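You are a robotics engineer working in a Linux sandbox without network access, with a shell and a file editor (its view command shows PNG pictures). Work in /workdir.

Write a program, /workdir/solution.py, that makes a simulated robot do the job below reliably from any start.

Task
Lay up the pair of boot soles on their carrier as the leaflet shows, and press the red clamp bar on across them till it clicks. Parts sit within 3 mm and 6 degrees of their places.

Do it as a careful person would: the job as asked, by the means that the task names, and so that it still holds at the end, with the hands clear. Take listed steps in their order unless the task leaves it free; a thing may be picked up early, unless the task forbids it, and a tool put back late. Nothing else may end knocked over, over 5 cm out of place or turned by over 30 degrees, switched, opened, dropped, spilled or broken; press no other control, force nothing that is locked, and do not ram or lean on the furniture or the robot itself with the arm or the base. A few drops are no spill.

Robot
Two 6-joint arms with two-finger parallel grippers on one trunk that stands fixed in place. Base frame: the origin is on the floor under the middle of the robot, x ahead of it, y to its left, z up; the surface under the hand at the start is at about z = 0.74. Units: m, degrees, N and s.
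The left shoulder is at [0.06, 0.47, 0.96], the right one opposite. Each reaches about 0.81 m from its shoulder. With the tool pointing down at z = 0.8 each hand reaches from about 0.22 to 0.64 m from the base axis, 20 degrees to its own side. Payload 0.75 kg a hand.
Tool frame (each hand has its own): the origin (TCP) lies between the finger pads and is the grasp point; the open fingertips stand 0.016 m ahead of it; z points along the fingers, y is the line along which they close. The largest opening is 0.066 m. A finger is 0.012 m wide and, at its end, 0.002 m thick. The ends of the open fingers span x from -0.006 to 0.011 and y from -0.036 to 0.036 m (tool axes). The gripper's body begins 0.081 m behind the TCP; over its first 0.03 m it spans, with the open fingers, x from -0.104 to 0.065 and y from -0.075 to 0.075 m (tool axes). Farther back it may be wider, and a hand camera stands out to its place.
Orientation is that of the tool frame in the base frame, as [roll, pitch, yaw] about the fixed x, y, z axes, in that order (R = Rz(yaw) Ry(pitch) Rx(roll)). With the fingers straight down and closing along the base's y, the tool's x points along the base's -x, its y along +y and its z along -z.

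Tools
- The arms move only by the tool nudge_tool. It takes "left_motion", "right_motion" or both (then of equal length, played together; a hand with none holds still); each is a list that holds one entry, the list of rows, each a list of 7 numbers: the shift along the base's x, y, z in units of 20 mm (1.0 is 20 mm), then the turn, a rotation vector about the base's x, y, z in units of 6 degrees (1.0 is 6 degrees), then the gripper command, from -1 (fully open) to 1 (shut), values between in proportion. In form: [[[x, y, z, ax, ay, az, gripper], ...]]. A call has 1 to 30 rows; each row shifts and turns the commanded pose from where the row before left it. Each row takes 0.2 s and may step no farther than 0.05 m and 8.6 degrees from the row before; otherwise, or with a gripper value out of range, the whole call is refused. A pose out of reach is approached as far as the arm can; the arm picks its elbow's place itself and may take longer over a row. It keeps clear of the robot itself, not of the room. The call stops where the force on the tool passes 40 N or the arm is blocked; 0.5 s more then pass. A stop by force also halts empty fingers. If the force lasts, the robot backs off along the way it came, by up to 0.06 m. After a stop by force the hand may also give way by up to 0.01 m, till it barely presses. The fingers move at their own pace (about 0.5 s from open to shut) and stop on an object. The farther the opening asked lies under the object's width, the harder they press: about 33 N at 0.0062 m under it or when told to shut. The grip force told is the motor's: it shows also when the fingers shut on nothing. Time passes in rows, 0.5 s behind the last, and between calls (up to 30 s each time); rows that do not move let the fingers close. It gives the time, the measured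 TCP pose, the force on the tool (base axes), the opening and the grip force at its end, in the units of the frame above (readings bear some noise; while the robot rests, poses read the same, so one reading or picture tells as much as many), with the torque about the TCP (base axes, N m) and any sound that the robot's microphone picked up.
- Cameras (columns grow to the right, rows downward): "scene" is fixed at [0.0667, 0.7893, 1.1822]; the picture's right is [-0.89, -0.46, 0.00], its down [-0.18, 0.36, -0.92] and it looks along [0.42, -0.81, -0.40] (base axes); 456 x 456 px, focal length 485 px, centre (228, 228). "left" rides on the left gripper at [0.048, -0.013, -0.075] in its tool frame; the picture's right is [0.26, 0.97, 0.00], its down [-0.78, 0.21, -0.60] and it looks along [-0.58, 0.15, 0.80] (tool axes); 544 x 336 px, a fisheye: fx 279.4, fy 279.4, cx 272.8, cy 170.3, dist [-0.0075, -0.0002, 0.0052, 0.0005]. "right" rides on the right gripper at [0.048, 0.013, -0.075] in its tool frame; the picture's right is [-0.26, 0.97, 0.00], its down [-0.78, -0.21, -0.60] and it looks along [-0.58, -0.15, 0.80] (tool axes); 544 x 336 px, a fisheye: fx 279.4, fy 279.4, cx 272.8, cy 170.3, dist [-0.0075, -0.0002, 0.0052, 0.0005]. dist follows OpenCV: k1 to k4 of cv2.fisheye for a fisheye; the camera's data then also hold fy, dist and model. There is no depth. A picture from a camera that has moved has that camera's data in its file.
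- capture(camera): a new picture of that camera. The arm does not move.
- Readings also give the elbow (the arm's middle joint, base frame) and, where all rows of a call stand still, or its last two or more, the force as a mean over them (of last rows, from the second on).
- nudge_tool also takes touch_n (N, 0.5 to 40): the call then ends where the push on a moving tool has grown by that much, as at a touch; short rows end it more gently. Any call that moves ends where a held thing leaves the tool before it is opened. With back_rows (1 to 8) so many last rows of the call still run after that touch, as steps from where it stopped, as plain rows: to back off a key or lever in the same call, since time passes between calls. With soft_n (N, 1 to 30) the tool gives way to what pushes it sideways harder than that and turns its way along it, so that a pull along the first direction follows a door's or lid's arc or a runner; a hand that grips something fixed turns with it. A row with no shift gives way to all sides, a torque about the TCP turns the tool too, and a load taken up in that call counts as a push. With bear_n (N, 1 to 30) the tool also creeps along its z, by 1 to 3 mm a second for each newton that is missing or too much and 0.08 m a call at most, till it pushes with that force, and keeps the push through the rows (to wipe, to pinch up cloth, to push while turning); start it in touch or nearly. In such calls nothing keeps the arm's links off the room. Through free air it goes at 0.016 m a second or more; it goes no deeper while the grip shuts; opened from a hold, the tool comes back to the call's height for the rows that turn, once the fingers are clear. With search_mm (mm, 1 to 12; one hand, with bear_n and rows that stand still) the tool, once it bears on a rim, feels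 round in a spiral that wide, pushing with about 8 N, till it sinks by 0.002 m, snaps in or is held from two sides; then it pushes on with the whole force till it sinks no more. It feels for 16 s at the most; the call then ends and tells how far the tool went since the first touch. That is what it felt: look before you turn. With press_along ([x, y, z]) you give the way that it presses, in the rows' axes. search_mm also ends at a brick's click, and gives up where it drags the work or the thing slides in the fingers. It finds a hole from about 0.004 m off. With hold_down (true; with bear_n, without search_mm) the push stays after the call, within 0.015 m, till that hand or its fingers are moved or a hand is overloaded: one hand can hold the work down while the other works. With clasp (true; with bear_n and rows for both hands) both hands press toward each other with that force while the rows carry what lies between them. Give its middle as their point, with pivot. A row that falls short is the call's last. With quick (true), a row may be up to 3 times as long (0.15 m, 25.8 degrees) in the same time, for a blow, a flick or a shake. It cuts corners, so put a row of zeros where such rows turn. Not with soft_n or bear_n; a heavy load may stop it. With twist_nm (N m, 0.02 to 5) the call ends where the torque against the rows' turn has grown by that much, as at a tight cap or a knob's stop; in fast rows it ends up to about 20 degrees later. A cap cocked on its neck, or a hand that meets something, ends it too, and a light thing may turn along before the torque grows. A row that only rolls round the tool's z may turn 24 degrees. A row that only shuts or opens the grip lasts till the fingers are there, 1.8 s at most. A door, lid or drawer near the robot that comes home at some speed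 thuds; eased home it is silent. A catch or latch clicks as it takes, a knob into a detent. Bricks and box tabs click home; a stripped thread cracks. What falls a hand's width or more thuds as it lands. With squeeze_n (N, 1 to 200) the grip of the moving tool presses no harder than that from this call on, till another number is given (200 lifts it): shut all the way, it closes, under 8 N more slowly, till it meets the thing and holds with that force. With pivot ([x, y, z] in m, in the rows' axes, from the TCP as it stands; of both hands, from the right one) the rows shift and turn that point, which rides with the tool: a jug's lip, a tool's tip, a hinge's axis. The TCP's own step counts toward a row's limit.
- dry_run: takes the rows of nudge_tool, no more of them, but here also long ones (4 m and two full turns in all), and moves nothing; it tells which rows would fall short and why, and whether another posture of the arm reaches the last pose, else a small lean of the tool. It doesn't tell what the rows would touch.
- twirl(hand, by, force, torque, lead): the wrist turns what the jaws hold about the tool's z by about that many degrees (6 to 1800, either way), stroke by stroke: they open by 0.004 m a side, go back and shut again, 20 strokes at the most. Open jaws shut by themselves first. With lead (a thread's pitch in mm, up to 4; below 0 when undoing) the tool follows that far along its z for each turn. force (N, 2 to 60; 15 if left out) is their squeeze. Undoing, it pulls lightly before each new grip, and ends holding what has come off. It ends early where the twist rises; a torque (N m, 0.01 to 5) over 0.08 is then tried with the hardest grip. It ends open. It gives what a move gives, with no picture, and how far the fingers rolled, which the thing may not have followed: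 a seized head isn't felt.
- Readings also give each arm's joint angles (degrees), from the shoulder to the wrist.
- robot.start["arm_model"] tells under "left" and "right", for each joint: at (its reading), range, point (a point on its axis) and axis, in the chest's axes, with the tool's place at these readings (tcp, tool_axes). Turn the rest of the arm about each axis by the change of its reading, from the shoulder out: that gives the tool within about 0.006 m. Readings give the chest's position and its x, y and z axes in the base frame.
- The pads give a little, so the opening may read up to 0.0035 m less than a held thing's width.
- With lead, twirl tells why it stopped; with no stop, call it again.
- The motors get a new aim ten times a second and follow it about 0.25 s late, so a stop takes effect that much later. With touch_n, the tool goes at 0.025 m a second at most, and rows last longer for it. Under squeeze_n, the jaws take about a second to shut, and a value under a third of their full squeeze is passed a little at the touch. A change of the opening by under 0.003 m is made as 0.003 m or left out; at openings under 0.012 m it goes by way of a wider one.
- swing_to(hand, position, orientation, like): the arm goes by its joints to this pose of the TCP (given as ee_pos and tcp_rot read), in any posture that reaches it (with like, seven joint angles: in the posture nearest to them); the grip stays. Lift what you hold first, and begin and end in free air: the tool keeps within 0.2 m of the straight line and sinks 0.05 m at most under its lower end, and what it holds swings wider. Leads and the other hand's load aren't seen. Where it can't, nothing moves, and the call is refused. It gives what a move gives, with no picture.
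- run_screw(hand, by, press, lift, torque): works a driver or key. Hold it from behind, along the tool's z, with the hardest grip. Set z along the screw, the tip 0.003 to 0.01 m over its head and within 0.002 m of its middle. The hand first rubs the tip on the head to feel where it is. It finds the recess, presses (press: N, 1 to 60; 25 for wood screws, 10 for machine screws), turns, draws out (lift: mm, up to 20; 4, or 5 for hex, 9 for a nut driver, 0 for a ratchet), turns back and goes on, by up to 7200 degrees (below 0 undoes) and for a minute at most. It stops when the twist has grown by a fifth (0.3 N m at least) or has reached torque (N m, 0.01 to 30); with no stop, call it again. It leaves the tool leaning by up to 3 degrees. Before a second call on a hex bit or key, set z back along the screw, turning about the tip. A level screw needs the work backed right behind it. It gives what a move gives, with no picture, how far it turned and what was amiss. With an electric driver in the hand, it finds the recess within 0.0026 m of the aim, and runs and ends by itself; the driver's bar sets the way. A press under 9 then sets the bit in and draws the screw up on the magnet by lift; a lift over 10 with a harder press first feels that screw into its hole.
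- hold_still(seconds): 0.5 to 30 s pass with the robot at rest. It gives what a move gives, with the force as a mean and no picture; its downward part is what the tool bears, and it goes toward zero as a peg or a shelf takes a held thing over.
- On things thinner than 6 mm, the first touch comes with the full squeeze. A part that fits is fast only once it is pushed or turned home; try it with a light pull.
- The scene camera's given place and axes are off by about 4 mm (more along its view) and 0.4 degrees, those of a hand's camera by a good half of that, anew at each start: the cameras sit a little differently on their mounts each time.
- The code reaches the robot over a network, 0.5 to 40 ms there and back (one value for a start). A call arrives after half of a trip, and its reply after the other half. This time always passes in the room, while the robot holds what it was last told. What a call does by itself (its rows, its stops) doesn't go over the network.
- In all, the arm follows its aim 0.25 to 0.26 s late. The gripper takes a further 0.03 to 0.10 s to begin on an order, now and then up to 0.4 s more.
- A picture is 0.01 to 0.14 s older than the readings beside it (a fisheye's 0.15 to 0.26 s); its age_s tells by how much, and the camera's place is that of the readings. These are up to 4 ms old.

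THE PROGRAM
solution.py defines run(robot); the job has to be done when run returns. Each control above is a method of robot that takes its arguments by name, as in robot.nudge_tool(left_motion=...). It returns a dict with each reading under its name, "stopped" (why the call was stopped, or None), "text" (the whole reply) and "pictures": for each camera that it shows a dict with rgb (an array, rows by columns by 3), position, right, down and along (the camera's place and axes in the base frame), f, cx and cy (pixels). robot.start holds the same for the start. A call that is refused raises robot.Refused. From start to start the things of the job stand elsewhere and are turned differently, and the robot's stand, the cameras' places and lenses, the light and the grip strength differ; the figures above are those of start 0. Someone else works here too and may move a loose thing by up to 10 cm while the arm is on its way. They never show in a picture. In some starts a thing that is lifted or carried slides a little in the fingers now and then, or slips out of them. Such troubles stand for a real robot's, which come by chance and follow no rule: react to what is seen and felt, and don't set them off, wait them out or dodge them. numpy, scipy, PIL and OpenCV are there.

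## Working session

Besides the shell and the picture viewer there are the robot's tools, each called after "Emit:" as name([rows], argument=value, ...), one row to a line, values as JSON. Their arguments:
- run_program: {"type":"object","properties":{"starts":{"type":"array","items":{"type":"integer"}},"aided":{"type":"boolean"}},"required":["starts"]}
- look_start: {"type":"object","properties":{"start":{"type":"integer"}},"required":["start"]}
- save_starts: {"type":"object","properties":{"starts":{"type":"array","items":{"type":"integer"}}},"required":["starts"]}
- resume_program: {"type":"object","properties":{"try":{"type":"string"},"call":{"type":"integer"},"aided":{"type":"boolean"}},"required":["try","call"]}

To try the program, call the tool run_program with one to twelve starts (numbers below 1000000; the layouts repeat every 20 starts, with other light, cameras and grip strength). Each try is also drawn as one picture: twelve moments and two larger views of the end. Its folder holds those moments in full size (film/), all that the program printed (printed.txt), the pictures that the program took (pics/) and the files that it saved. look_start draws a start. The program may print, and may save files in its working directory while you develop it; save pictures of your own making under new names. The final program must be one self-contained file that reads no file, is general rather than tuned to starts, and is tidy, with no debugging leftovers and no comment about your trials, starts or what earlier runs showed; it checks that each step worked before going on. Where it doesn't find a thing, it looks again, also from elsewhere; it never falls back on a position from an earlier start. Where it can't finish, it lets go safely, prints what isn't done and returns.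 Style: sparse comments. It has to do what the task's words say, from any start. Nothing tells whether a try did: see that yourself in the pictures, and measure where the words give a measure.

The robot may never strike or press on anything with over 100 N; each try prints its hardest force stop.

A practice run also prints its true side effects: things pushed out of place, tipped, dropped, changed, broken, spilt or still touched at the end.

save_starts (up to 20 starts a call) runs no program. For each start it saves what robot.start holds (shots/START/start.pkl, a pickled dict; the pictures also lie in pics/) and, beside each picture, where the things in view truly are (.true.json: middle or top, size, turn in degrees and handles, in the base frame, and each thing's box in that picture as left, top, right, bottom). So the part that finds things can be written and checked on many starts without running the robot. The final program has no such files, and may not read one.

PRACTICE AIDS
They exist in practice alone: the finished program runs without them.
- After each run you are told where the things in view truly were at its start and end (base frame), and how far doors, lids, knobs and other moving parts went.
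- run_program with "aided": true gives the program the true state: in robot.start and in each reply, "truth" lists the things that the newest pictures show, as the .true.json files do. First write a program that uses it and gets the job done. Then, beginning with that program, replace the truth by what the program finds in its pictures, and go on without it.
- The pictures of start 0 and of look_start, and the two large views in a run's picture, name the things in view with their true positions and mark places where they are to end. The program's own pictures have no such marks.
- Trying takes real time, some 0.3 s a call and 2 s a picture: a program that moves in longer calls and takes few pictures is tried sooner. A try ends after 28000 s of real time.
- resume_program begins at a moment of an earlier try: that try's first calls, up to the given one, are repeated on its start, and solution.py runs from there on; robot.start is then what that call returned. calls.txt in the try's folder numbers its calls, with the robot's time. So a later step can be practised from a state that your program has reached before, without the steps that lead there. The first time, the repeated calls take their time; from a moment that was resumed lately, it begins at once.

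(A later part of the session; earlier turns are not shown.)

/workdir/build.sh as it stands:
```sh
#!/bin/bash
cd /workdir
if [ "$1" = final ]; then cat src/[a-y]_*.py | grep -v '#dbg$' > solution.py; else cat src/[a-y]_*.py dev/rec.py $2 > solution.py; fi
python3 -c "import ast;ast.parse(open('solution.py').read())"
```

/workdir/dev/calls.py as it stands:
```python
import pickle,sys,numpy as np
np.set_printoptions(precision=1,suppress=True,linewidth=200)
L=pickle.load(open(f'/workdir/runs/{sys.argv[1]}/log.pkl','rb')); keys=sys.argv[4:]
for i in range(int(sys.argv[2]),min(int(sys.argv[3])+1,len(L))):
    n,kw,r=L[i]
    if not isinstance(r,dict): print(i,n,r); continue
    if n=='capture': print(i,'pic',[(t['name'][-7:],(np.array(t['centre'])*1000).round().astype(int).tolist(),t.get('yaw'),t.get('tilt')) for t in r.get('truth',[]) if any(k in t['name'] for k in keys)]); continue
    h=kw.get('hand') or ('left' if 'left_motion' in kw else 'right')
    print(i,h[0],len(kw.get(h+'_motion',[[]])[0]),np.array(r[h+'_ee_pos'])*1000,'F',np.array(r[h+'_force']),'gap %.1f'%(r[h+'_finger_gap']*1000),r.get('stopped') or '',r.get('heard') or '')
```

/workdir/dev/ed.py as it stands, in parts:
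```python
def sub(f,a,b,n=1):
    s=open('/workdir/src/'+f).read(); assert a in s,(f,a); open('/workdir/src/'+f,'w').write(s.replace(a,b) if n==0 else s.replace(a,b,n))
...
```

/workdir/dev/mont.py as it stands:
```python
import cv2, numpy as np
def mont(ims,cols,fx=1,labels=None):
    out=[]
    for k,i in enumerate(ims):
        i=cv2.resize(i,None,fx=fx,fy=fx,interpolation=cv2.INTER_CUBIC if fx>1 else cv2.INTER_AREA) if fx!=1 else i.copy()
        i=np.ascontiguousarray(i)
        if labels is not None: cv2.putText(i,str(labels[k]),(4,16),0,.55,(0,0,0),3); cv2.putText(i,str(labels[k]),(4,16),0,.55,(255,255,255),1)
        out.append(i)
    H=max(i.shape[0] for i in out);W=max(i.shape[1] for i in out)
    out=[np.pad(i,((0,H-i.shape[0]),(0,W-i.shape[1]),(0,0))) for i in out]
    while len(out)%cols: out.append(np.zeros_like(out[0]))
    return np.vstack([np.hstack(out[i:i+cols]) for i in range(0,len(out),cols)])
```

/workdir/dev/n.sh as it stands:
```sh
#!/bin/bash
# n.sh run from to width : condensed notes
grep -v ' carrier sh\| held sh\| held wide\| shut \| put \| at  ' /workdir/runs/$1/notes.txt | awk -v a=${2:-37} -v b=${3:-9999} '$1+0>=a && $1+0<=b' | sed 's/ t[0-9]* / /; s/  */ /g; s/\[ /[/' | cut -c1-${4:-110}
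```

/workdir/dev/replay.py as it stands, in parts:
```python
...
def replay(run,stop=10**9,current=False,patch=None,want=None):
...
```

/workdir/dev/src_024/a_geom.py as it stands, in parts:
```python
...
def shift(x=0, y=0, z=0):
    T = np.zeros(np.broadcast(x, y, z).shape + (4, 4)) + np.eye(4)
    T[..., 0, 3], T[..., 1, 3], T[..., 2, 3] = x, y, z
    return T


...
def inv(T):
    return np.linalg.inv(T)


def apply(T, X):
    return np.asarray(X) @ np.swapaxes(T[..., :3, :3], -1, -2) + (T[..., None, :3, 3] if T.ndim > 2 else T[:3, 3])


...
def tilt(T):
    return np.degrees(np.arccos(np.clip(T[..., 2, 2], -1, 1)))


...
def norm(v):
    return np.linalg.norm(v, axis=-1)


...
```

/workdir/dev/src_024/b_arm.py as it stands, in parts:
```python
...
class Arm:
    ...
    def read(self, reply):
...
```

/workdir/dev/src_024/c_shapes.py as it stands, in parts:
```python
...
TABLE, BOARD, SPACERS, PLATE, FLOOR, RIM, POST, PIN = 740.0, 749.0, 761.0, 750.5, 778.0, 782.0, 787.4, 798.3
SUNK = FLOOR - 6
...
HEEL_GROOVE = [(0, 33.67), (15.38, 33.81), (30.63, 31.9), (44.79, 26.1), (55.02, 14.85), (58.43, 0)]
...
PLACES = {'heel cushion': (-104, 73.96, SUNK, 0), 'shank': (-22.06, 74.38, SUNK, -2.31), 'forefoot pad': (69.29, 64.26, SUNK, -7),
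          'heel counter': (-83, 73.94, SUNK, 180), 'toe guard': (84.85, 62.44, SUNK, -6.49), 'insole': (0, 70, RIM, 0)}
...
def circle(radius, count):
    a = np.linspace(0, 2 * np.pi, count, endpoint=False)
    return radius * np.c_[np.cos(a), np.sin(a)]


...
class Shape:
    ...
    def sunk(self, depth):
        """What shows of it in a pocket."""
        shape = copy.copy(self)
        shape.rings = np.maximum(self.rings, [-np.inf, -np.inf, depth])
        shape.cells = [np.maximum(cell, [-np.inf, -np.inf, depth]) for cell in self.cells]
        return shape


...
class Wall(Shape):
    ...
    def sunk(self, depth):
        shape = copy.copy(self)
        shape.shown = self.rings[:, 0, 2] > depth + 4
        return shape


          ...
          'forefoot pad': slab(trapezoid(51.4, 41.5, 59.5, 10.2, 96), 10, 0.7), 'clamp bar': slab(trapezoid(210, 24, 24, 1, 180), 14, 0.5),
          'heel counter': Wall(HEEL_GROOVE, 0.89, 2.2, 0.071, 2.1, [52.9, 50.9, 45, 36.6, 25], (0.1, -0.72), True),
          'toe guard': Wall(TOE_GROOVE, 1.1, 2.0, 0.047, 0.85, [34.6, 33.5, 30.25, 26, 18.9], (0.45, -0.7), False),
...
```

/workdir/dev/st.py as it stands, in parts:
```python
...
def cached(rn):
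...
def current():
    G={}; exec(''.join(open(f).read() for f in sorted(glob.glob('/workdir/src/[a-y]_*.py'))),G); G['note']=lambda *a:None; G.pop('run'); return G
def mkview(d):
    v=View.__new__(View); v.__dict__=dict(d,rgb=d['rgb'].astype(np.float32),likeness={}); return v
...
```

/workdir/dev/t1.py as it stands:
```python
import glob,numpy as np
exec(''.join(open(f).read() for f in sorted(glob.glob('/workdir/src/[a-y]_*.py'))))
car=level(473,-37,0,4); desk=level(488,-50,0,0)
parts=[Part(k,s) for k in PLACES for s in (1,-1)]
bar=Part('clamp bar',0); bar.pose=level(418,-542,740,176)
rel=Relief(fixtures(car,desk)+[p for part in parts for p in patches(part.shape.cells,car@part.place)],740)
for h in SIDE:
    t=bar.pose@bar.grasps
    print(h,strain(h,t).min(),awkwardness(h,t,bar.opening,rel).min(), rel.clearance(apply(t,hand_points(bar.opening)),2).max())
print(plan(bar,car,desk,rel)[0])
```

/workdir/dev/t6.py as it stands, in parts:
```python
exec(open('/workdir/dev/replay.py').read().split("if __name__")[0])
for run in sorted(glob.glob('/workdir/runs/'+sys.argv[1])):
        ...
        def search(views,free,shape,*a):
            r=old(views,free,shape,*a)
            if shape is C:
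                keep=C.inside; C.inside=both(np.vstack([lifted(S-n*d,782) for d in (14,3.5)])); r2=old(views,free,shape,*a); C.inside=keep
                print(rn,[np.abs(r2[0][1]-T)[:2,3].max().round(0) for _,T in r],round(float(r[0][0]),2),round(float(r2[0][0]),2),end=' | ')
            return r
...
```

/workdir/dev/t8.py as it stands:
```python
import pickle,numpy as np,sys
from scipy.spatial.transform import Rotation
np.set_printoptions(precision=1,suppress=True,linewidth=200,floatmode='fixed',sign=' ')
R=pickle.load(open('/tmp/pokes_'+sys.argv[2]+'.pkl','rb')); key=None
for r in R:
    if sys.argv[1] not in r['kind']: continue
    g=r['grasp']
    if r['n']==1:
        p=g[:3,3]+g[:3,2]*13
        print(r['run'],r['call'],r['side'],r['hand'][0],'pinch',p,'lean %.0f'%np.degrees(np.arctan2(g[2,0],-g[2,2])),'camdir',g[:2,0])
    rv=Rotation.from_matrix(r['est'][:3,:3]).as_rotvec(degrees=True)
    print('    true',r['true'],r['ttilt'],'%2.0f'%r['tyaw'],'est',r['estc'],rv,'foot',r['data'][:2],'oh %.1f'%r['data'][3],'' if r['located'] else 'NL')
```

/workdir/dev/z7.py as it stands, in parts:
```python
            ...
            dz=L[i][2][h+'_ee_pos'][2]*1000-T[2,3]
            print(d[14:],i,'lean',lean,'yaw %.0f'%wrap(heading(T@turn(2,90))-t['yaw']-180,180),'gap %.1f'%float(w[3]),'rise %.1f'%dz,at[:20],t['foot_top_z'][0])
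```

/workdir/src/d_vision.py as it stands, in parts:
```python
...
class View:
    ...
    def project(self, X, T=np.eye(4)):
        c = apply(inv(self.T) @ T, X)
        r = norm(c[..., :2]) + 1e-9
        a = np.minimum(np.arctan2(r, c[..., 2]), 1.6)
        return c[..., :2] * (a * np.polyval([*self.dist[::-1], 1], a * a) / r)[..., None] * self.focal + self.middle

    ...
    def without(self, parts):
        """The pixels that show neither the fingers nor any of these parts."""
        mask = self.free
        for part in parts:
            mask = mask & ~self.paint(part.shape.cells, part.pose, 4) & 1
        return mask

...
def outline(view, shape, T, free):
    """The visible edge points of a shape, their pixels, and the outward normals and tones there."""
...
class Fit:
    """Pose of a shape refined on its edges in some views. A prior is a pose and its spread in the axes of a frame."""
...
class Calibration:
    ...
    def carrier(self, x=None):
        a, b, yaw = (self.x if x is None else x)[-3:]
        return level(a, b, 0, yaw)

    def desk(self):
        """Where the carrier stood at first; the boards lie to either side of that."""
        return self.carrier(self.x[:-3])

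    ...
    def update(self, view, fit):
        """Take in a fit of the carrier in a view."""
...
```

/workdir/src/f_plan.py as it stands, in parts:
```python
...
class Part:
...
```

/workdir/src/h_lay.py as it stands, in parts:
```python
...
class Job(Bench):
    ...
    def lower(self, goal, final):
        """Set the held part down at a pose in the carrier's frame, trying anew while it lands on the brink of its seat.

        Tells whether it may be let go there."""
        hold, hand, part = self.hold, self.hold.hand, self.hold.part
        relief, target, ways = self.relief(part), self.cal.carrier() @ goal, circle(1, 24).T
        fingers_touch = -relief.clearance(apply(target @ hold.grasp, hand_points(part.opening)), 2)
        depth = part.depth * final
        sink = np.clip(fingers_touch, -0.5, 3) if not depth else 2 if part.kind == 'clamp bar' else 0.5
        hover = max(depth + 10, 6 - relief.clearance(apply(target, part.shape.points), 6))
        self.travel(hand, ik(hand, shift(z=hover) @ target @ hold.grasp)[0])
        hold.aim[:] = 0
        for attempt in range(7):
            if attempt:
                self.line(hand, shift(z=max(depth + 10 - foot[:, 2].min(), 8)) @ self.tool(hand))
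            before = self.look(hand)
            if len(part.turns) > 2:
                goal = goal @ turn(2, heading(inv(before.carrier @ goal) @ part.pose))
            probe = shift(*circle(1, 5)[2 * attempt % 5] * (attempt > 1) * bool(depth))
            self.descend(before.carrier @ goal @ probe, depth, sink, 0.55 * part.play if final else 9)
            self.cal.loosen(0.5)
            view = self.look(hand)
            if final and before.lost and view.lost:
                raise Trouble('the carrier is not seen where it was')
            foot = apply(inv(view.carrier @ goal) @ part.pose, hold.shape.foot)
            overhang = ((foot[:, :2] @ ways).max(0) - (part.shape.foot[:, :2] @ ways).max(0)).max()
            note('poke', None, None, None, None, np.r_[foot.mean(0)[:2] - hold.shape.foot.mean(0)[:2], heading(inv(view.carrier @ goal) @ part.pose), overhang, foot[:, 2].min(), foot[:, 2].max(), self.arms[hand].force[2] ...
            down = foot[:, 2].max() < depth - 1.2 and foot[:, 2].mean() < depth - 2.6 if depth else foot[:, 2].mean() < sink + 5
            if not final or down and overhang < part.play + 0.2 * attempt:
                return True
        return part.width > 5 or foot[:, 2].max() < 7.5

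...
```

```bash
cd /workdir; python3 dev/t8.py guard 024 | sed 's/ foot .*oh/ oh/'
```

```text
start60 367 1 l pinch [ 42.6  31.4  24.8] lean 34 camdir [ 0.6 -0.5]
    true [ 1.8 -0.8  3.7] 1 -1 est [ 0.7 -0.2  4.3] [-0.2 -0.4 -0.2] oh 0.9 
    true [ 0.7  0.1  0.7] 1  0 est [-0.7  0.9  1.9] [-0.4  0.3  1.5] oh 2.0 
    true [ 1.9 -1.8 -0.3] 0 -3 est [ 0.8 -3.2 -2.1] [-2.8 -0.4 -3.2] oh 3.0 
    true [ 2.4  2.3  8.7] 1  0 est [ 1.8  0.5  7.3] [-0.1 -0.3  0.1] oh 2.0 
    true [ 0.7  0.1  5.7] 1  1 est [-0.0 -0.4  4.0] [-0.2  0.4  1.0] oh 0.9 
    true [ 1.8 -0.8  2.7] 1 -1 est [ 0.5 -0.7  3.0] [-0.2  0.5  0.1] oh 0.9 
start60 422 -1 r pinch [ 44.3 -29.4  23.7] lean 35 camdir [ 0.6  0.6]
    true [ 0.7 -0.1 -0.3] 0 -0 est [ 2.9 -2.0  2.5] [-0.6  0.5 -0.4] oh 3.4 
    true [ 1.7 -0.2  6.7] 3 -1 est [ 1.9 -1.8  8.7] [ 1.4  0.7 -7.0] oh 3.7 
    true [ 0.6 -1.1  3.7] 1 -1 est [ 0.5 -1.8  4.9] [-0.3  1.4 -1.9] oh 1.7 
    true [ 0.7 -0.1  1.7] 2 -0 est [ 0.5  0.6  1.0] [-0.5  0.8 -0.1] oh 0.5 
start63 324 1 l pinch [ 43.6  30.4  22.0] lean 20 camdir [ 0.7 -0.7]
    true [ 1.7  0.2  3.7] 2  0 est [-0.0 -3.2 -1.7] [-1.0  0.2 -0.8] oh 3.2 
    true [ 0.7  0.1  1.7] 2 -1 est [-0.9 -4.5 -4.0] [-1.4  0.4 -1.3] oh 4.7 
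    true [ 1.8 -0.8  0.7] 1  0 est [-0.1 -3.7 -4.3] [-0.9  0.1 -0.6] oh 3.7 
    true [ 2.6  1.3  8.7] 2 -1 est [ 1.2 -1.7  4.8] [-1.0 -0.5 -0.4] oh 2.3 
    true [-0.3 -0.0  4.7] 2 -1 est [-1.3 -3.7 -0.1] [-0.6  0.2 -0.8] oh 4.0 
    true [ 3.6  1.4  8.7] 2 -1 est [ 1.3 -1.8  4.3] [-0.9 -0.5 -0.4] oh 2.4 
    true [ 2.6  1.3  8.7] 2  0 est [ 0.4 -1.3  4.2] [-0.6 -0.2 -0.3] oh 1.4 
start63 391 -1 r pinch [ 19.3 -43.6  19.8] lean 40 camdir [ 0.7  0.2]
    true [ 1.8  0.8  2.7] 1  1 est [ 1.1  1.2  1.4] [ 0.4  0.2  0.5] oh 1.6 NL
start65 441 1 l pinch [ 44.8  29.4  24.5] lean 25 camdir [ 0.6 -0.7]
    true [ 1.0 -0.6  3.7] 1 -1 est [ 0.4 -1.0  3.1] [-0.2 -0.3  0.1] oh 1.2 
start65 470 -1 r pinch [ 18.9 -43.3  17.6] lean 35 camdir [ 0.8  0.3]
    true [ 0.1 -0.1  3.7] 1 -1 est [ 2.1  2.7  0.2] [ 1.2 -0.6 -0.0] oh 3.8 
    true [ 0.1  0.9  2.7] 1 -0 est [ 2.8  3.9 -0.7] [ 0.6  0.5  1.6] oh 4.4 
    true [ 0.1 -0.1  2.7] 2 -1 est [-0.0 -0.3  2.6] [ 0.4 -1.2 -0.9] oh 0.4 
start67 285 1 l pinch [ 43.6  29.8  20.9] lean 25 camdir [ 0.6 -0.6]
    true [-2.3 -0.3  6.7] 1  1 est [-3.0 -1.0  6.1] [-1.0 -1.8  2.0] oh 4.0 
    true [ 0.7  0.1  0.7] 1  0 est [-0.2 -0.6  0.2] [-0.3 -0.2  0.4] oh 0.9 
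start67 333 -1 r pinch [ 51.7 -20.5  25.0] lean 30 camdir [ 0.5  0.7]
    true [ 1.8  0.8  2.7] 2  1 est [-0.0  2.0  0.4] [ 0.0  0.0  0.2] oh 1.9 
    true [ 0.8  0.9  0.7] 2 -0 est [ 3.7  0.2  3.1] [-0.7  0.8  0.7] oh 3.5 
    true [ 1.8  0.8  3.7] 2  1 est [ 0.3  1.6  2.4] [-0.7  0.2  0.4] oh 1.2 
start68 309 1 l pinch [ 38.2  34.4  18.5] lean 39 camdir [ 0.6 -0.4]
    true [ 0.7  0.2  0.7] 1  0 est [ 0.2 -0.3  0.9] [ 0.0  0.3  0.4] oh 0.5 
start68 330 -1 r pinch [ 45.2 -28.7  25.7] lean 34 camdir [ 0.6  0.6]
    true [ 0.8 -0.1  3.7] 1  1 est [ 0.4 -0.6  3.9] [ 0.1 -0.1  0.0] oh 0.7 
    true [ 0.8 -0.1  2.7] 1 -0 est [-0.6  0.4  1.4] [ 0.3 -0.3 -0.4] oh 0.8 
start74 395 1 r pinch [ 27.3 -40.6  21.0] lean 31 camdir [ 0.8  0.3]
    true [ 2.6  1.3  4.7] 1 -1 est [ 1.6  0.9  4.1] [ 0.0 -0.4 -0.4] oh 1.9 
    true [ 0.5  2.1  5.7] 1  0 est [-0.5  1.7  5.2] [ 0.2 -0.2  0.3] oh 1.7 
    true [ 1.7  0.2  2.7] 1  0 est [ 1.0  0.6  2.1] [ 0.1  0.1  0.1] oh 1.1 
start74 432 -1 r pinch [ 44.3 -29.3  21.8] lean 21 camdir [ 0.6  0.7]
    true [ 0.7 -0.1  3.7] 2 -0 est [-0.7  0.6  3.1] [ 0.2 -0.1 -0.3] oh 0.9 
start77 436 1 l pinch [ 20.9  43.2  17.7] lean 40 camdir [ 0.7 -0.2]
    true [ 1.3 -0.8  3.7] 0 -1 est [ 1.8 -2.0  2.4] [-0.4 -0.3 -0.4] oh 2.8 
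    true [ 1.3 -0.8  4.7] 0 -1 est [ 1.5 -2.5  2.8] [-0.5 -0.5 -0.5] oh 3.0 
    true [ 1.3 -0.8  2.7] 1 -1 est [ 1.0 -1.7  2.7] [-0.3 -0.6 -0.1] oh 2.1 
    true [ 3.3 -1.7  9.7] 1 -1 est [  2.4   0.1  10.8] [-0.5 -1.0 -0.0] oh 2.7 
    true [ 1.3  0.2  0.7] 0  1 est [ 0.6  0.0  1.8] [-0.4  0.2  1.6] oh 1.0 
start77 493 -1 r pinch [ 36.7 -35.2  23.3] lean 40 camdir [ 0.6  0.4]
    true [-1.0 -0.1 10.7] 4 -0 est [-2.3 -0.4 10.3] [-3.0 -0.2 -0.5] oh 2.8 NL
    true [ 0.1  0.7  6.7] 1 -0 est [ 1.2 -1.4  9.2] [-0.6 -0.3  0.3] oh 2.2 
    true [ 0.9 -0.5  1.7] 1 -0 est [ 2.0 -2.7  4.2] [-0.2 -0.6 -0.4] oh 3.4 
    true [ 1.1  0.5  3.7] 2 -0 est [ 0.2  0.8  4.1] [-1.7  1.3 -0.2] oh 0.4 
    true [ 0.9 -0.5  1.7] 1 -0 est [ 0.4  0.3  1.8] [ 0.1 -0.4 -0.1] oh 0.7 
start79 360 1 l pinch [ 45.4  27.8  23.4] lean 35 camdir [ 0.6 -0.6]
    true [ 2.2 -1.8  2.7] 1 -2 est [ 0.6 -0.6  3.7] [ 0.2  0.0  0.0] oh 0.8 
    true [ 2.1 -0.8 -0.3] 0 -1 est [ 0.4  0.1 -0.0] [-0.3 -0.2  0.3] oh 0.5 
start79 408 -1 r pinch [ 44.7 -29.2  22.6] lean 30 camdir [ 0.6  0.6]
    true [ 0.6 -1.3  3.7] 2 -0 est [-0.0  1.5  1.4] [ 0.4 -0.1  0.1] oh 1.5 
start81 550 1 l pinch [ 23.1  42.0  18.5] lean 40 camdir [ 0.7 -0.3]
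    true [ 1.8 -0.8  0.7] 0 -1 est [ 1.2 -1.4  0.8] [-0.8  0.3 -0.4] oh 1.8 
    true [ 0.7  0.1  2.7] 1  0 est [ 1.9 -2.8  0.5] [-1.0 -0.1 -0.8] oh 3.4 
    true [ 1.8 -0.8 -0.3] 1  0 est [ 3.6 -4.3 -2.6] [-0.9 -0.1 -0.9] oh 5.6 
    true [ 3.8 -0.6  8.7] 3 -1 est [ 3.0 -1.2  8.9] [-1.0 -1.0 -0.0] oh 3.6 
    true [ 1.8 -0.8  0.7] 1 -2 est [ 2.4 -2.7 -0.7] [-0.5 -0.2 -0.2] oh 3.7 
    true [ 1.8 -0.8  0.7] 1 -2 est [ 1.9 -1.7 -0.3] [-0.4 -0.2 -0.5] oh 2.6 
    true [ 0.7  0.1  0.7] 1 -1 est [-0.1 -0.5  0.8] [-0.5 -0.3 -0.1] oh 0.6 
start81 637 -1 r pinch [ 34.3 -38.0  33.1] lean 38 camdir [ 0.7  0.4]
    true [ 0.6 -1.1  3.7] 1 -1 est [ 2.2 -0.3  2.0] [ 1.6 -1.8 -0.7] oh 2.8 
    true [-0.6 -3.0  7.7] 3 -1 est [ 2.5 -3.8  8.4] [-0.6 -0.1  0.0] oh 4.7 
    true [ 0.3 -3.1  8.7] 3 -1 est [ 1.3 -0.2  5.0] [ 0.3 -0.7  0.3] oh 1.5 
    true [-0.6 -3.0  7.7] 3 -2 est [ 3.2 -2.4  7.3] [-0.6  0.0  0.4] oh 4.2 
    true [-1.0 -6.0  8.7] 3 -2 est [-0.6 -1.5  2.9] [ 0.0 -0.1  0.0] oh 1.6 
start81 719 -1 r pinch [ 42.5 -30.9  25.5] lean 34 camdir [ 0.6  0.5]
    true [ 0.6 -1.1  5.7] 2 -4 est [-0.2  0.5  4.3] [ 0.3 -0.1 -0.1] oh 0.6 
    true [ 0.5 -2.1  3.7] 2 -4 est [ 0.2 -1.5  4.2] [-1.2  1.6 -4.9] oh 4.1 
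    true [ 0.7 -0.1  1.7] 1  1 est [ 0.8 -1.1  3.5] [-0.1  0.4 -0.1] oh 1.3 
    true [ 0.7 -0.1  0.7] 1  1 est [ 0.6  0.1  1.2] [-0.0  0.6 -0.2] oh 0.4 
start84 415 1 l pinch [ 45.6  27.9  22.8] lean 40 camdir [ 0.5 -0.5]
    true [ 1.8 -0.8  0.7] 1 -1 est [-0.5  0.5  1.4] [-0.0 -0.4  0.3] oh 0.7 
start84 444 -1 r pinch [ 51.8 -21.1  30.2] lean 32 camdir [ 0.5  0.7]
    true [-2.3  0.3  5.7] 0 -0 est [-1.9  3.9  0.9] [ 4.4 -1.8 -2.0] oh 6.1 
    true [ 0.4 -2.1  5.7] 1 -1 est [ 0.0  0.5  4.4] [ 0.4  0.4 -0.5] oh 0.9 
    true [ 0.4 -2.1  3.7] 2 -1 est [ 0.6  0.5  2.4] [ 0.4 -0.0  0.0] oh 0.9 
start98 511 1 l pinch [ 44.4  29.5  24.7] lean 30 camdir [ 0.6 -0.6]
    true [ 0.7  0.1  3.7] 1  0 est [-0.1 -0.2  2.6] [-0.5 -0.2 -0.0] oh 0.3 
start98 556 -1 r pinch [ 18.8 -44.0  20.4] lean 46 camdir [ 0.7  0.2]
    true [ 3.8  0.5  9.7] 1  1 est [ 3.5  1.8  8.9] [ 1.1  0.3  1.7] oh 3.9 
    true [ 0.7 -0.1  2.7] 2 -0 est [ 0.5  0.4  2.4] [ 0.3 -0.7 -0.4] oh 0.9 NL
```

```bash
cd /workdir; cat > dev/t9.py <<'E'
import glob,re,numpy as np,collections,sys
np.set_printoptions(precision=2,suppress=True,linewidth=200)
D=collections.defaultdict(list)
for run in sorted(glob.glob('runs/'+sys.argv[1])):
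    if 'start86' in run: continue
    L=open(run+'/notes.txt').read().split('\n'); lastpoke=-99
    for i,l in enumerate(L):
        w=l.split()
        if len(w)>2 and w[2]=='poke': lastpoke=int(w[0])
        if len(w)>2 and w[2]=='inspect':
            v=np.array(re.search(r'\[(.*)\]',l)[1].split(),float); k=' '.join(L[i-1].split(' sh0')[0].split()[2:])
            if np.linalg.norm(v[:2])<3.5 and v[2]<3.5 and v[6]>.5: D[k,int(w[0])-lastpoke<14 and 'inspect' not in L[i-2] and 'inspect' not in ''.join(L[i+2:i+3])].append(v)
for k,v in sorted(D.items()):
    v=np.array(v); print(k,len(v),'mean',v.mean(0)[[0,1,2,5,6]],'sd',v.std(0)[[0,1,2,5]])
E
python3 dev/t9.py '02[24]*'
```

```text
('clamp bar', False) 24 mean [-0.14  0.3   0.35  0.07  0.91] sd [0.27 1.36 1.17 0.22]
('clamp bar', True) 21 mean [-0.14 -0.03  1.    0.03  0.93] sd [0.22 0.35 0.51 0.2 ]
('left forefoot pad', False) 25 mean [-0.12 -0.08 -0.23  0.23  0.88] sd [0.71 0.5  0.44 0.8 ]
('left forefoot pad', True) 23 mean [-0.41  0.44  0.56 -0.27  0.87] sd [0.49 0.4  0.25 0.54]
('left heel counter', False) 44 mean [-0.51 -0.12 -0.03  0.35  0.9 ] sd [0.38 0.32 0.46 0.62]
('left heel counter', True) 23 mean [-0.37  0.11 -0.08 -0.02  0.9 ] sd [0.29 0.24 0.4  0.39]
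('left heel cushion', False) 33 mean [ 0.83 -0.34  0.83 -0.02  0.85] sd [0.74 0.5  1.3  0.08]
('left heel cushion', True) 25 mean [ 0.07 -0.33  1.01 -0.    0.88] sd [0.48 0.39 0.43 0.11]
('left insole', False) 1 mean [ 0.08 -0.06  1.1   0.05  0.88] sd [0. 0. 0. 0.]
('left insole', True) 22 mean [-0.1   0.06  1.78 -0.06  0.88] sd [0.67 0.5  0.82 0.27]
('left shank', False) 23 mean [ 0.24  0.   -0.01 -0.26  0.87] sd [0.52 0.34 0.24 0.32]
('left shank', True) 23 mean [-0.14 -0.06  0.13 -0.23  0.92] sd [0.42 0.34 0.26 0.26]
('left toe guard', False) 30 mean [ 1.34 -0.35 -0.61  0.37  0.79] sd [0.94 0.59 0.8  0.93]
('left toe guard', True) 23 mean [ 0.07 -0.08  0.55  0.67  0.76] sd [0.54 0.4  0.31 1.06]
('right forefoot pad', False) 25 mean [-0.34  0.01  0.28  0.07  0.89] sd [0.42 0.48 0.62 0.74]
('right forefoot pad', True) 25 mean [-0.25 -0.16  0.68  0.19  0.87] sd [0.45 0.54 0.59 0.71]
('right heel counter', False) 42 mean [-0.68 -0.12 -0.16  0.16  0.9 ] sd [0.37 0.4  0.46 0.75]
('right heel counter', True) 24 mean [-0.43 -0.23  0.1   0.21  0.88] sd [0.25 0.34 0.38 0.68]
('right heel cushion', False) 27 mean [ 0.24  0.06  0.4  -0.02  0.85] sd [0.71 0.65 1.09 0.09]
('right heel cushion', True) 25 mean [-0.03 -0.04  1.04 -0.04  0.88] sd [0.48 0.46 0.48 0.09]
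('right insole', False) 4 mean [ 0.65  0.48  2.88 -0.08  0.9 ] sd [0.78 0.34 0.56 0.1 ]
('right insole', True) 22 mean [ 0.43 -0.08  1.37 -0.05  0.87] sd [0.71 0.63 0.74 0.28]
('right shank', False) 25 mean [0.01 0.04 0.07 0.21 0.88] sd [0.49 0.38 0.23 0.33]
('right shank', True) 22 mean [-0.07 -0.21  0.1   0.17  0.9 ] sd [0.39 0.35 0.22 0.22]
('right toe guard', False) 26 mean [ 1.11 -0.11 -0.64 -0.93  0.81] sd [0.66 0.64 1.11 1.26]
('right toe guard', True) 23 mean [-0.05  0.05  0.85 -0.61  0.77] sd [0.48 0.56 0.51 0.82]
```

```bash
cd /workdir; (python3 dev/st.py 022_start78 > /tmp/st1.log 2>&1 &); dev/n.sh 024_start67 178 194 100;  python3 dev/calls.py 024_start67 183 193 carrier pad| cut -c1-150; dev/n.sh 024_start74 258 271 100;  python3 dev/calls.py 024_start74 260 270 carrier pad| cut -c1-150
```

```text
185 dry [-1.8 1.01 0.16 -0.07]
187 dry [-0.7 0.92 -2.29 0.12]
189 dry [-0.64 0.32 -0.77 -0.04]
191 poke [0.3 -0.26 0.39 0.18 1.66 2.22 0.6 ]
183 l 23 [509.6  75.2 808. ] F [-1.2 -0.2  1. ] gap 42.6  
184 pic [('carrier', [438, 0, 769], -90.0, 0), ('oot pad', [507, 66, 793], -97.0, 1), ('oot pad', [483, -200, 754], -90.0, 0)]
185 l 8 [509.5  74.3 803. ] F [-2.6  3.4 -0.7] gap 42.6  
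186 l 6 [509.1  75.5 813.7] F [ 1.2  0.4 -0.4] gap 42.6  
187 l 8 [510.5  74.1 800.6] F [-2.1  1.9 -0.6] gap 42.6  
188 l 7 [510.1  74.4 811.4] F [ 3.8 -1.9  0.1] gap 42.6  
189 l 8 [510.5  73.5 802.1] F [-1.6  0.  -0.5] gap 42.6  
190 l 8 [511.6  73.1 792.9] F [ 4.  -3.   0.6] gap 42.6  
191 pic [('carrier', [438, 0, 769], -90.0, 0), ('oot pad', [509, 64, 777], -97.0, 1), ('oot pad', [483, -200, 754], -90.0, 0)]
192 l 1 [511.6  73.1 792.7] F [ 4.9 -2.9  2.9] gap 42.6  
193 l 2 [509.8  72.1 792.8] F [-2.3  0.2 -0.6] gap 65.3  
259 dry [-0.13 -0.75 -5.41 -0.19]
261 poke [1.3 1.37 -0.43 1.29 5.85 6.25 0.6 ]
264 dry [0.68 0.96 4.34 -0.04]
266 dry [0.5 0.31 2.32 -0.03]
268 poke [-0.59 0.54 -0.05 0.53 0.65 1. -0.7 ]
260 r 8 [563.7 -39.9 806.8] F [-4.5 -3.5  0.6] gap 42.4  
261 pic [('carrier', [490, -100, 769], -90.0, 0), ('oot pad', [562, -35, 784], -98.0, 1), ('oot pad', [531, -316, 754], -85.0, 0)]
262 r 7 [561.7 -40.1 814.1] F [-2.8 -2.3 -0.8] gap 42.4  
263 pic [('carrier', [490, -100, 769], -90.0, 0), ('oot pad', [560, -35, 791], -98.0, 1), ('oot pad', [531, -316, 754], -85.0, 0)]
264 r 8 [562.1 -39.8 814.1] F [-2.1 -1.6 -0.5] gap 42.4  
265 r 6 [561.  -39.7 818.8] F [5.4 3.3 0.1] gap 42.4  
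266 r 8 [561.9 -40.6 812. ] F [-1.9 -2.1 -0.9] gap 42.4  
267 r 8 [561.8 -40.9 800.8] F [-2.8 -2.9 -0.7] gap 42.4  
268 pic [('carrier', [490, -100, 769], -90.0, 0), ('oot pad', [560, -36, 778], -98.0, 2), ('oot pad', [531, -316, 754], -85.0, 0)]
269 r 1 [562.3 -40.8 800.8] F [5.1 1.8 3.6] gap 42.4  
270 r 2 [559.1 -38.3 800.1] F [0.9 1.4 0.3] gap 65.3  
```

```bash
cd /workdir; cat > /tmp/e.py <<'E'
exec(open('/workdir/dev/ed.py').read())
sub('c_shapes.py',"Wall(HEEL_GROOVE, 0.89,","Wall(np.add(HEEL_GROOVE, [0.6, 0]), 0.89,")
sub('h_lay.py',"""if not depth else 2 if part.kind == 'clamp bar' else 0.5""","""if not depth else {'clamp bar': 2, 'forefoot pad': 1.5}.get(part.kind, 0.5)""")
sub('h_lay.py',"shift(*circle(1, 5)[2 * attempt % 5]","shift(*circle(part.play, 5)[2 * attempt % 5]")
sub('h_lay.py',"foot[:, 2].mean() < depth - 2.6 if depth","foot[:, 2].mean() < depth + sink - 3.1 if depth")
sub('h_lay.py',"overhang < part.play + 0.2 * attempt:","overhang < part.play + 1.5 * bool(depth) + 0.2 * attempt:")
E
python3 /tmp/e.py; cat /tmp/st1.log; cat > dev/t10.py <<'E'
exec(open('/workdir/dev/st.py').read().split("if __name__=='__main__':\n    for rn")[0])
globals().update({k:v for k,v in current().items() if not k.startswith('__')})
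parts={p.name:p for p in [Part(k,s) for k in list(PLACES)[:3] for s in (1,-1)]}
for f in sorted(glob.glob('/tmp/cache_'+sys.argv[1]+'.pkl')):
    out,V=pickle.load(open(f,'rb')); last=-99; line=f[15:-4]
    for i,o in enumerate(out):
        if o['what']=='poke': last=o['call']
        if o['what']=='inspect' and out[i-1]['what'] in parts and o['call']-last<12 and o['data'][6]>.5:
            p=parts[out[i-1]['what']]; ks=[k for k in V if last<k<=o['call']]; vs=[mkview(V[k]) for k in ks]; T=out[i-1]['T']
            for v in vs: v.T=o['C']@inv(v.carrier)@v.T
            sh=p.shape.sunk(FLOOR-SUNK); 
            fit=Fit(vs,sh,p.colour,T,[3,3,3,6,6,5])
            t=min([t for t in o['truth'] if p.kind in t['name']],key=lambda t:norm(np.array(t['centre'])*1000-apply(T,p.shape.centre)))
            line+='\n  %s true z%d t%d | z%.1f t%.1f sh%.2f | z%.1f t%.1f sh%.2f top%.1f'%(p.kind[-5:],t['centre'][2]*1000-777,t['tilt'],o['data'][2],tilt(T),out[i-1]['share'],apply(fit.T,p.shape.centre)[2]-777,tilt(fit.T),fit.share,apply(fit.T,p.shape.foot)[:,2].max()-SUNK)
    print(line)
E
python3 dev/t10.py '02[24]*' > /tmp/o.txt; grep -c true /tmp/o.txt; grep -v "true z0 t[01] " /tmp/o.txt | grep true; for k in shion shank 't pad'; do grep "true z0 t[01] " /tmp/o.txt | grep "$k" | sed 's/.*| z//; s/[a-z]//g' | awk '{printf "%s/%s ",$2,$4} END{print ""}'; done
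```

```text
67
  t pad true z4 t9 | z4.0 t10.0 sh0.87 | z4.3 t9.2 sh0.89 top8.8
  t pad true z4 t9 | z3.6 t10.4 sh0.86 | z3.9 t10.0 sh0.86 top8.8
4.6/2.5 4.9/3.0 5.1/2.5 4.2/2.5 4.8/2.5 3.4/2.2 4.0/2.4 3.9/2.2 3.3/2.0 4.0/2.3 3.7/1.4 4.2/2.6 4.7/2.2 3.4/2.1 4.0/2.4 4.8/2.6 3.3/1.8 5.3/2.6 3.1/1.9 4.2/2.2 4.8/2.6 3.6/1.9 
1.7/0.6 2.7/0.5 1.2/1.1 8.8/0.5 9.3/1.2 3.7/1.1 3.3/1.8 10.8/1.7 0.8/0.7 4.6/1.2 6.1/0.8 15.8/2.1 3.7/0.1 6.0/1.5 3.3/0.4 1.4/1.0 1.5/0.3 3.0/1.2 1.0/0.8 1.1/0.8 3.0/0.6 
1.9/1.6 2.3/1.4 2.0/1.6 1.4/0.5 1.7/1.2 1.9/1.1 1.8/1.6 2.2/2.2 0.7/0.7 1.5/0.7 1.0/0.8 2.8/1.9 2.1/1.9 3.2/2.5 2.6/1.3 2.1/0.9 1.5/1.5 1.7/0.8 1.7/1.6 1.5/0.8 2.5/1.6 1.4/1.6 
```

```bash
cd /workdir; sleep 100; ls /tmp/cache_022*; cat > dev/t10.py <<'E'
exec(open('/workdir/dev/st.py').read().split("if __name__=='__main__':\n    for rn")[0])
globals().update({k:v for k,v in current().items() if not k.startswith('__')})
parts={p.name:p for p in [Part(k,s) for k in PLACES for s in (1,-1)]}
for f in sorted(glob.glob('/tmp/cache_'+sys.argv[1]+'.pkl')):
    out,V=pickle.load(open(f,'rb')); last=-99; line=f[15:-4]
    for i,o in enumerate(out):
        if o['what']=='poke': last=o['call']
        if o['what']=='inspect' and out[i-1]['what'] in parts and parts[out[i-1]['what']].width>5 and parts[out[i-1]['what']].depth and o['data'][6]>.5:
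            p=parts[out[i-1]['what']]; review=o['call']-last>=12; ks=[k for k in V if last<k<=o['call']][-3:]; vs=[mkview(V[k]) for k in ks]; T=out[i-1]['T']
            for v in vs: v.T=o['C']@inv(v.carrier)@v.T
            sh=p.shape.sunk(FLOOR-SUNK); others=[q for q in parts.values() if q is not p and q.width<5]*review
            for q in others: q.pose=o['C']@q.place
            fit=Fit(vs,sh,p.colour,T,[3,3,3,6,6,5],free=[v.without(others) for v in vs])
            t=min([t for t in o['truth'] if p.kind in t['name']] or [dict(centre=[0,0,0],tilt=-1)],key=lambda t:norm(np.array(t['centre'])*1000-apply(T,p.shape.centre)))
            line+='\n %s %d %s true z%d t%d | z%.1f t%.1f sh%.2f | z%.1f t%.1f sh%.2f top%.1f'%('RV'*review,o['call'],p.kind[-5:],t['centre'][2]*1000-777,t['tilt'],o['data'][2],tilt(T),out[i-1]['share'],apply(fit.T,p.shape.centre)[2]-777,tilt(fit.T),fit.share,apply(fit.T,p.shape.foot)[:,2].max()-SUNK)
    print(line)
E
python3 dev/t10.py '02[24]*' > /tmp/o.txt; grep -c true /tmp/o.txt; grep -v "true z0 t[01] " /tmp/o.txt | grep true; for k in shion shank 't pad'; do grep "true z0 t[01] " /tmp/o.txt | grep RV | grep "$k" | sed 's/.*| z//; s/[a-z]//g' | awk '{printf "%s ",$4} END{print ""}'; done
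```

```text
/tmp/cache_022_start78.pkl
165
  232 t pad true z2 t5 | z0.9 t0.2 sh0.83 | z0.9 t0.4 sh0.84 top1.0
 RV 332 t pad true z2 t5 | z0.0 t1.1 sh0.88 | z-0.1 t2.2 sh0.88 top1.1
 RV 404 t pad true z2 t5 | z0.4 t0.7 sh0.90 | z1.3 t0.9 sh0.90 top1.7
  288 t pad true z4 t9 | z4.0 t10.0 sh0.87 | z4.3 t9.2 sh0.89 top8.8
  290 t pad true z4 t9 | z3.6 t10.4 sh0.86 | z3.9 t10.0 sh0.86 top8.8
1.8 3.8 3.6 4.2 3.6 2.8 2.2 2.8 2.9 4.1 3.7 0.7 -0.3 3.6 3.8 2.9 2.3 1.9 3.1 2.6 -0.1 0.6 3.0 2.0 0.6 3.2 1.7 0.8 2.9 6.2 7.4 4.1 3.3 2.9 3.6 4.3 1.0 2.5 1.9 
1.9 1.8 1.2 2.0 1.5 0.4 1.0 0.5 2.0 2.4 1.9 1.5 1.9 0.9 0.4 0.3 1.7 2.4 2.5 2.3 0.5 2.2 1.6 1.8 1.8 2.0 
0.7 0.8 2.4 1.1 1.0 0.8 0.8 0.6 1.6 1.8 1.3 0.7 3.2 0.3 2.5 0.6 1.1 2.1 -0.2 -0.7 0.6 1.1 2.7 1.4 1.3 
```

```bash
cd /workdir; cat > dev/t11.py <<'E'
exec(open('/workdir/dev/st.py').read().split("if __name__=='__main__':\n    for rn")[0])
globals().update({k:v for k,v in current().items() if not k.startswith('__')})
out,V=cached('022_start78'); ims=[]
p=Part('forefoot pad',-1)
for k in [k for k in V if 222<k<=232 or 325<k<=332]:
    v=mkview(V[k]); T=v.carrier@p.place; c=v.project(p.shape.centre,T).astype(int)
    im=np.pad(v.rgb[...,::-1].astype(np.uint8),((80,80),(80,80),(0,0)))[c[1]+10:c[1]+150,c[0]+10:c[0]+150]
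    if im.shape[:2]!=(140,140): continue
    im=cv2.resize(im,None,fx=3,fy=3,interpolation=cv2.INTER_CUBIC)
    for u in (outline(v,p.shape.sunk(6),T,v.free)[1]-c+70+.5)*3-.5: cv2.circle(im,(int(u[0]*16),int(u[1]*16)),12,(255,0,255),-1,cv2.LINE_AA,4)
    cv2.putText(im,str(k),(4,16),0,.55,(255,255,255),1); ims.append(im)
    print(k,[ (t['centre'],t['yaw'],t['tilt'],t['foot_top_z']) for o in out if o['call']==k for t in o['truth'] if 'pad' in t['name'] and t['centre'][1]<0.05][:1])
cv2.imwrite('v/a.png',mont(ims,3))
E
python3 dev/t11.py
```

```text
223 [([0.577, -0.01, 0.793], -81.0, 2, [0.787, 0.799])]
225 [([0.577, -0.009, 0.783], -81.0, 2, [0.776, 0.789])]
230 [([0.579, -0.008, 0.779], -81.0, 5, [0.772, 0.787])]
232 [([0.579, -0.008, 0.779], -81.0, 5, [0.772, 0.787])]
326 [([0.579, -0.008, 0.779], -81.0, 5, [0.772, 0.786])]
328 [([0.579, -0.008, 0.779], -81.0, 5, [0.772, 0.786])]
330 [([0.579, -0.008, 0.779], -81.0, 5, [0.772, 0.786])]
332 [([0.579, -0.008, 0.779], -81.0, 5, [0.772, 0.786])]
```

View /workdir/v/a.png

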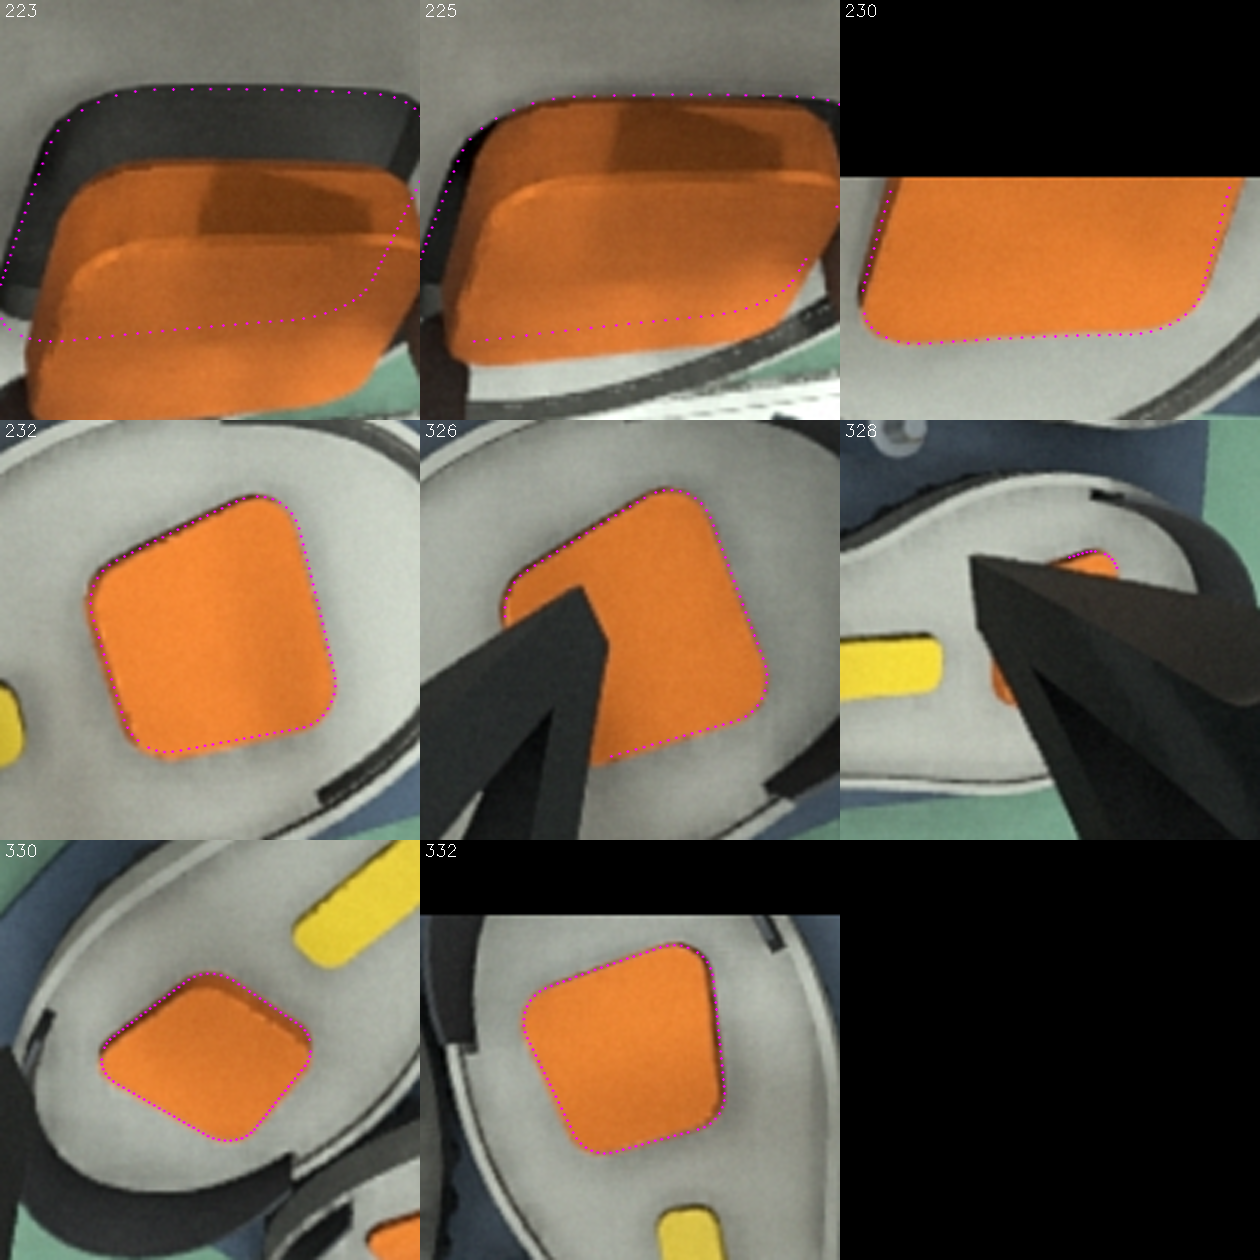

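```bash
cd /workdir; ./build.sh dev; python3 dev/lint.py solution.py | grep -v "unused local"; python3 dev/t1.py; cat > dev/t12.py <<'E'
exec(open('/workdir/dev/replay.py').read().split("if __name__")[0])
G,N=replay('024_start60',stop=40,current=True)
for n in N: print(n['call'],n['what'],n['fit'] and round(n['fit'].share,2),end='; ')
print(G['job'].cal.desk()[:2,3],G['job'].cal.carrier()[:2,3])
E
python3 dev/t12.py; rm -rf dev/src_025; cp -r src dev/src_025
```

```text
unused globals []
unused attrs ['__getattr__']
unknown attrs []
left inf inf -23.876679555158717
right 0.0 inf -23.876679555158717
inf
5 fingers 0.84; 5 found carrier 0.93; 7 carrier 0.92; 9 carrier 0.88; 12 carrier 0.94; 15 carrier 0.82; 17 carrier 0.88; 22 fingers 0.89; 22 found carrier 0.97; 24 carrier 0.97; 26 carrier 0.96; 29 carrier 0.96; 32 carrier 0.91; 34 carrier 0.95; 36 left heel cushion 0.88; 36 left shank 0.77; 36 left forefoot pad 0.95; 36 left forefoot pad 0.72; 36 left heel counter 0.82; 36 left toe guard 0.87; 36 left insole 0.55; 36 left insole 0.59; 36 right insole 0.95; 36 right heel cushion 0.88; 36 right shank 0.92; 36 right shank 0.76; 36 right forefoot pad 0.92; 36 right forefoot pad 0.71; 36 right heel counter 0.81; 36 right toe guard 0.9; 36 left insole 0.95; 36 left insole 0.95; 36 clamp bar 0.96; 36 clamp bar 0.9; 36 plan None; 39 left heel cushion 0.88; [488.56   2.12] [488.56   2.12]
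```

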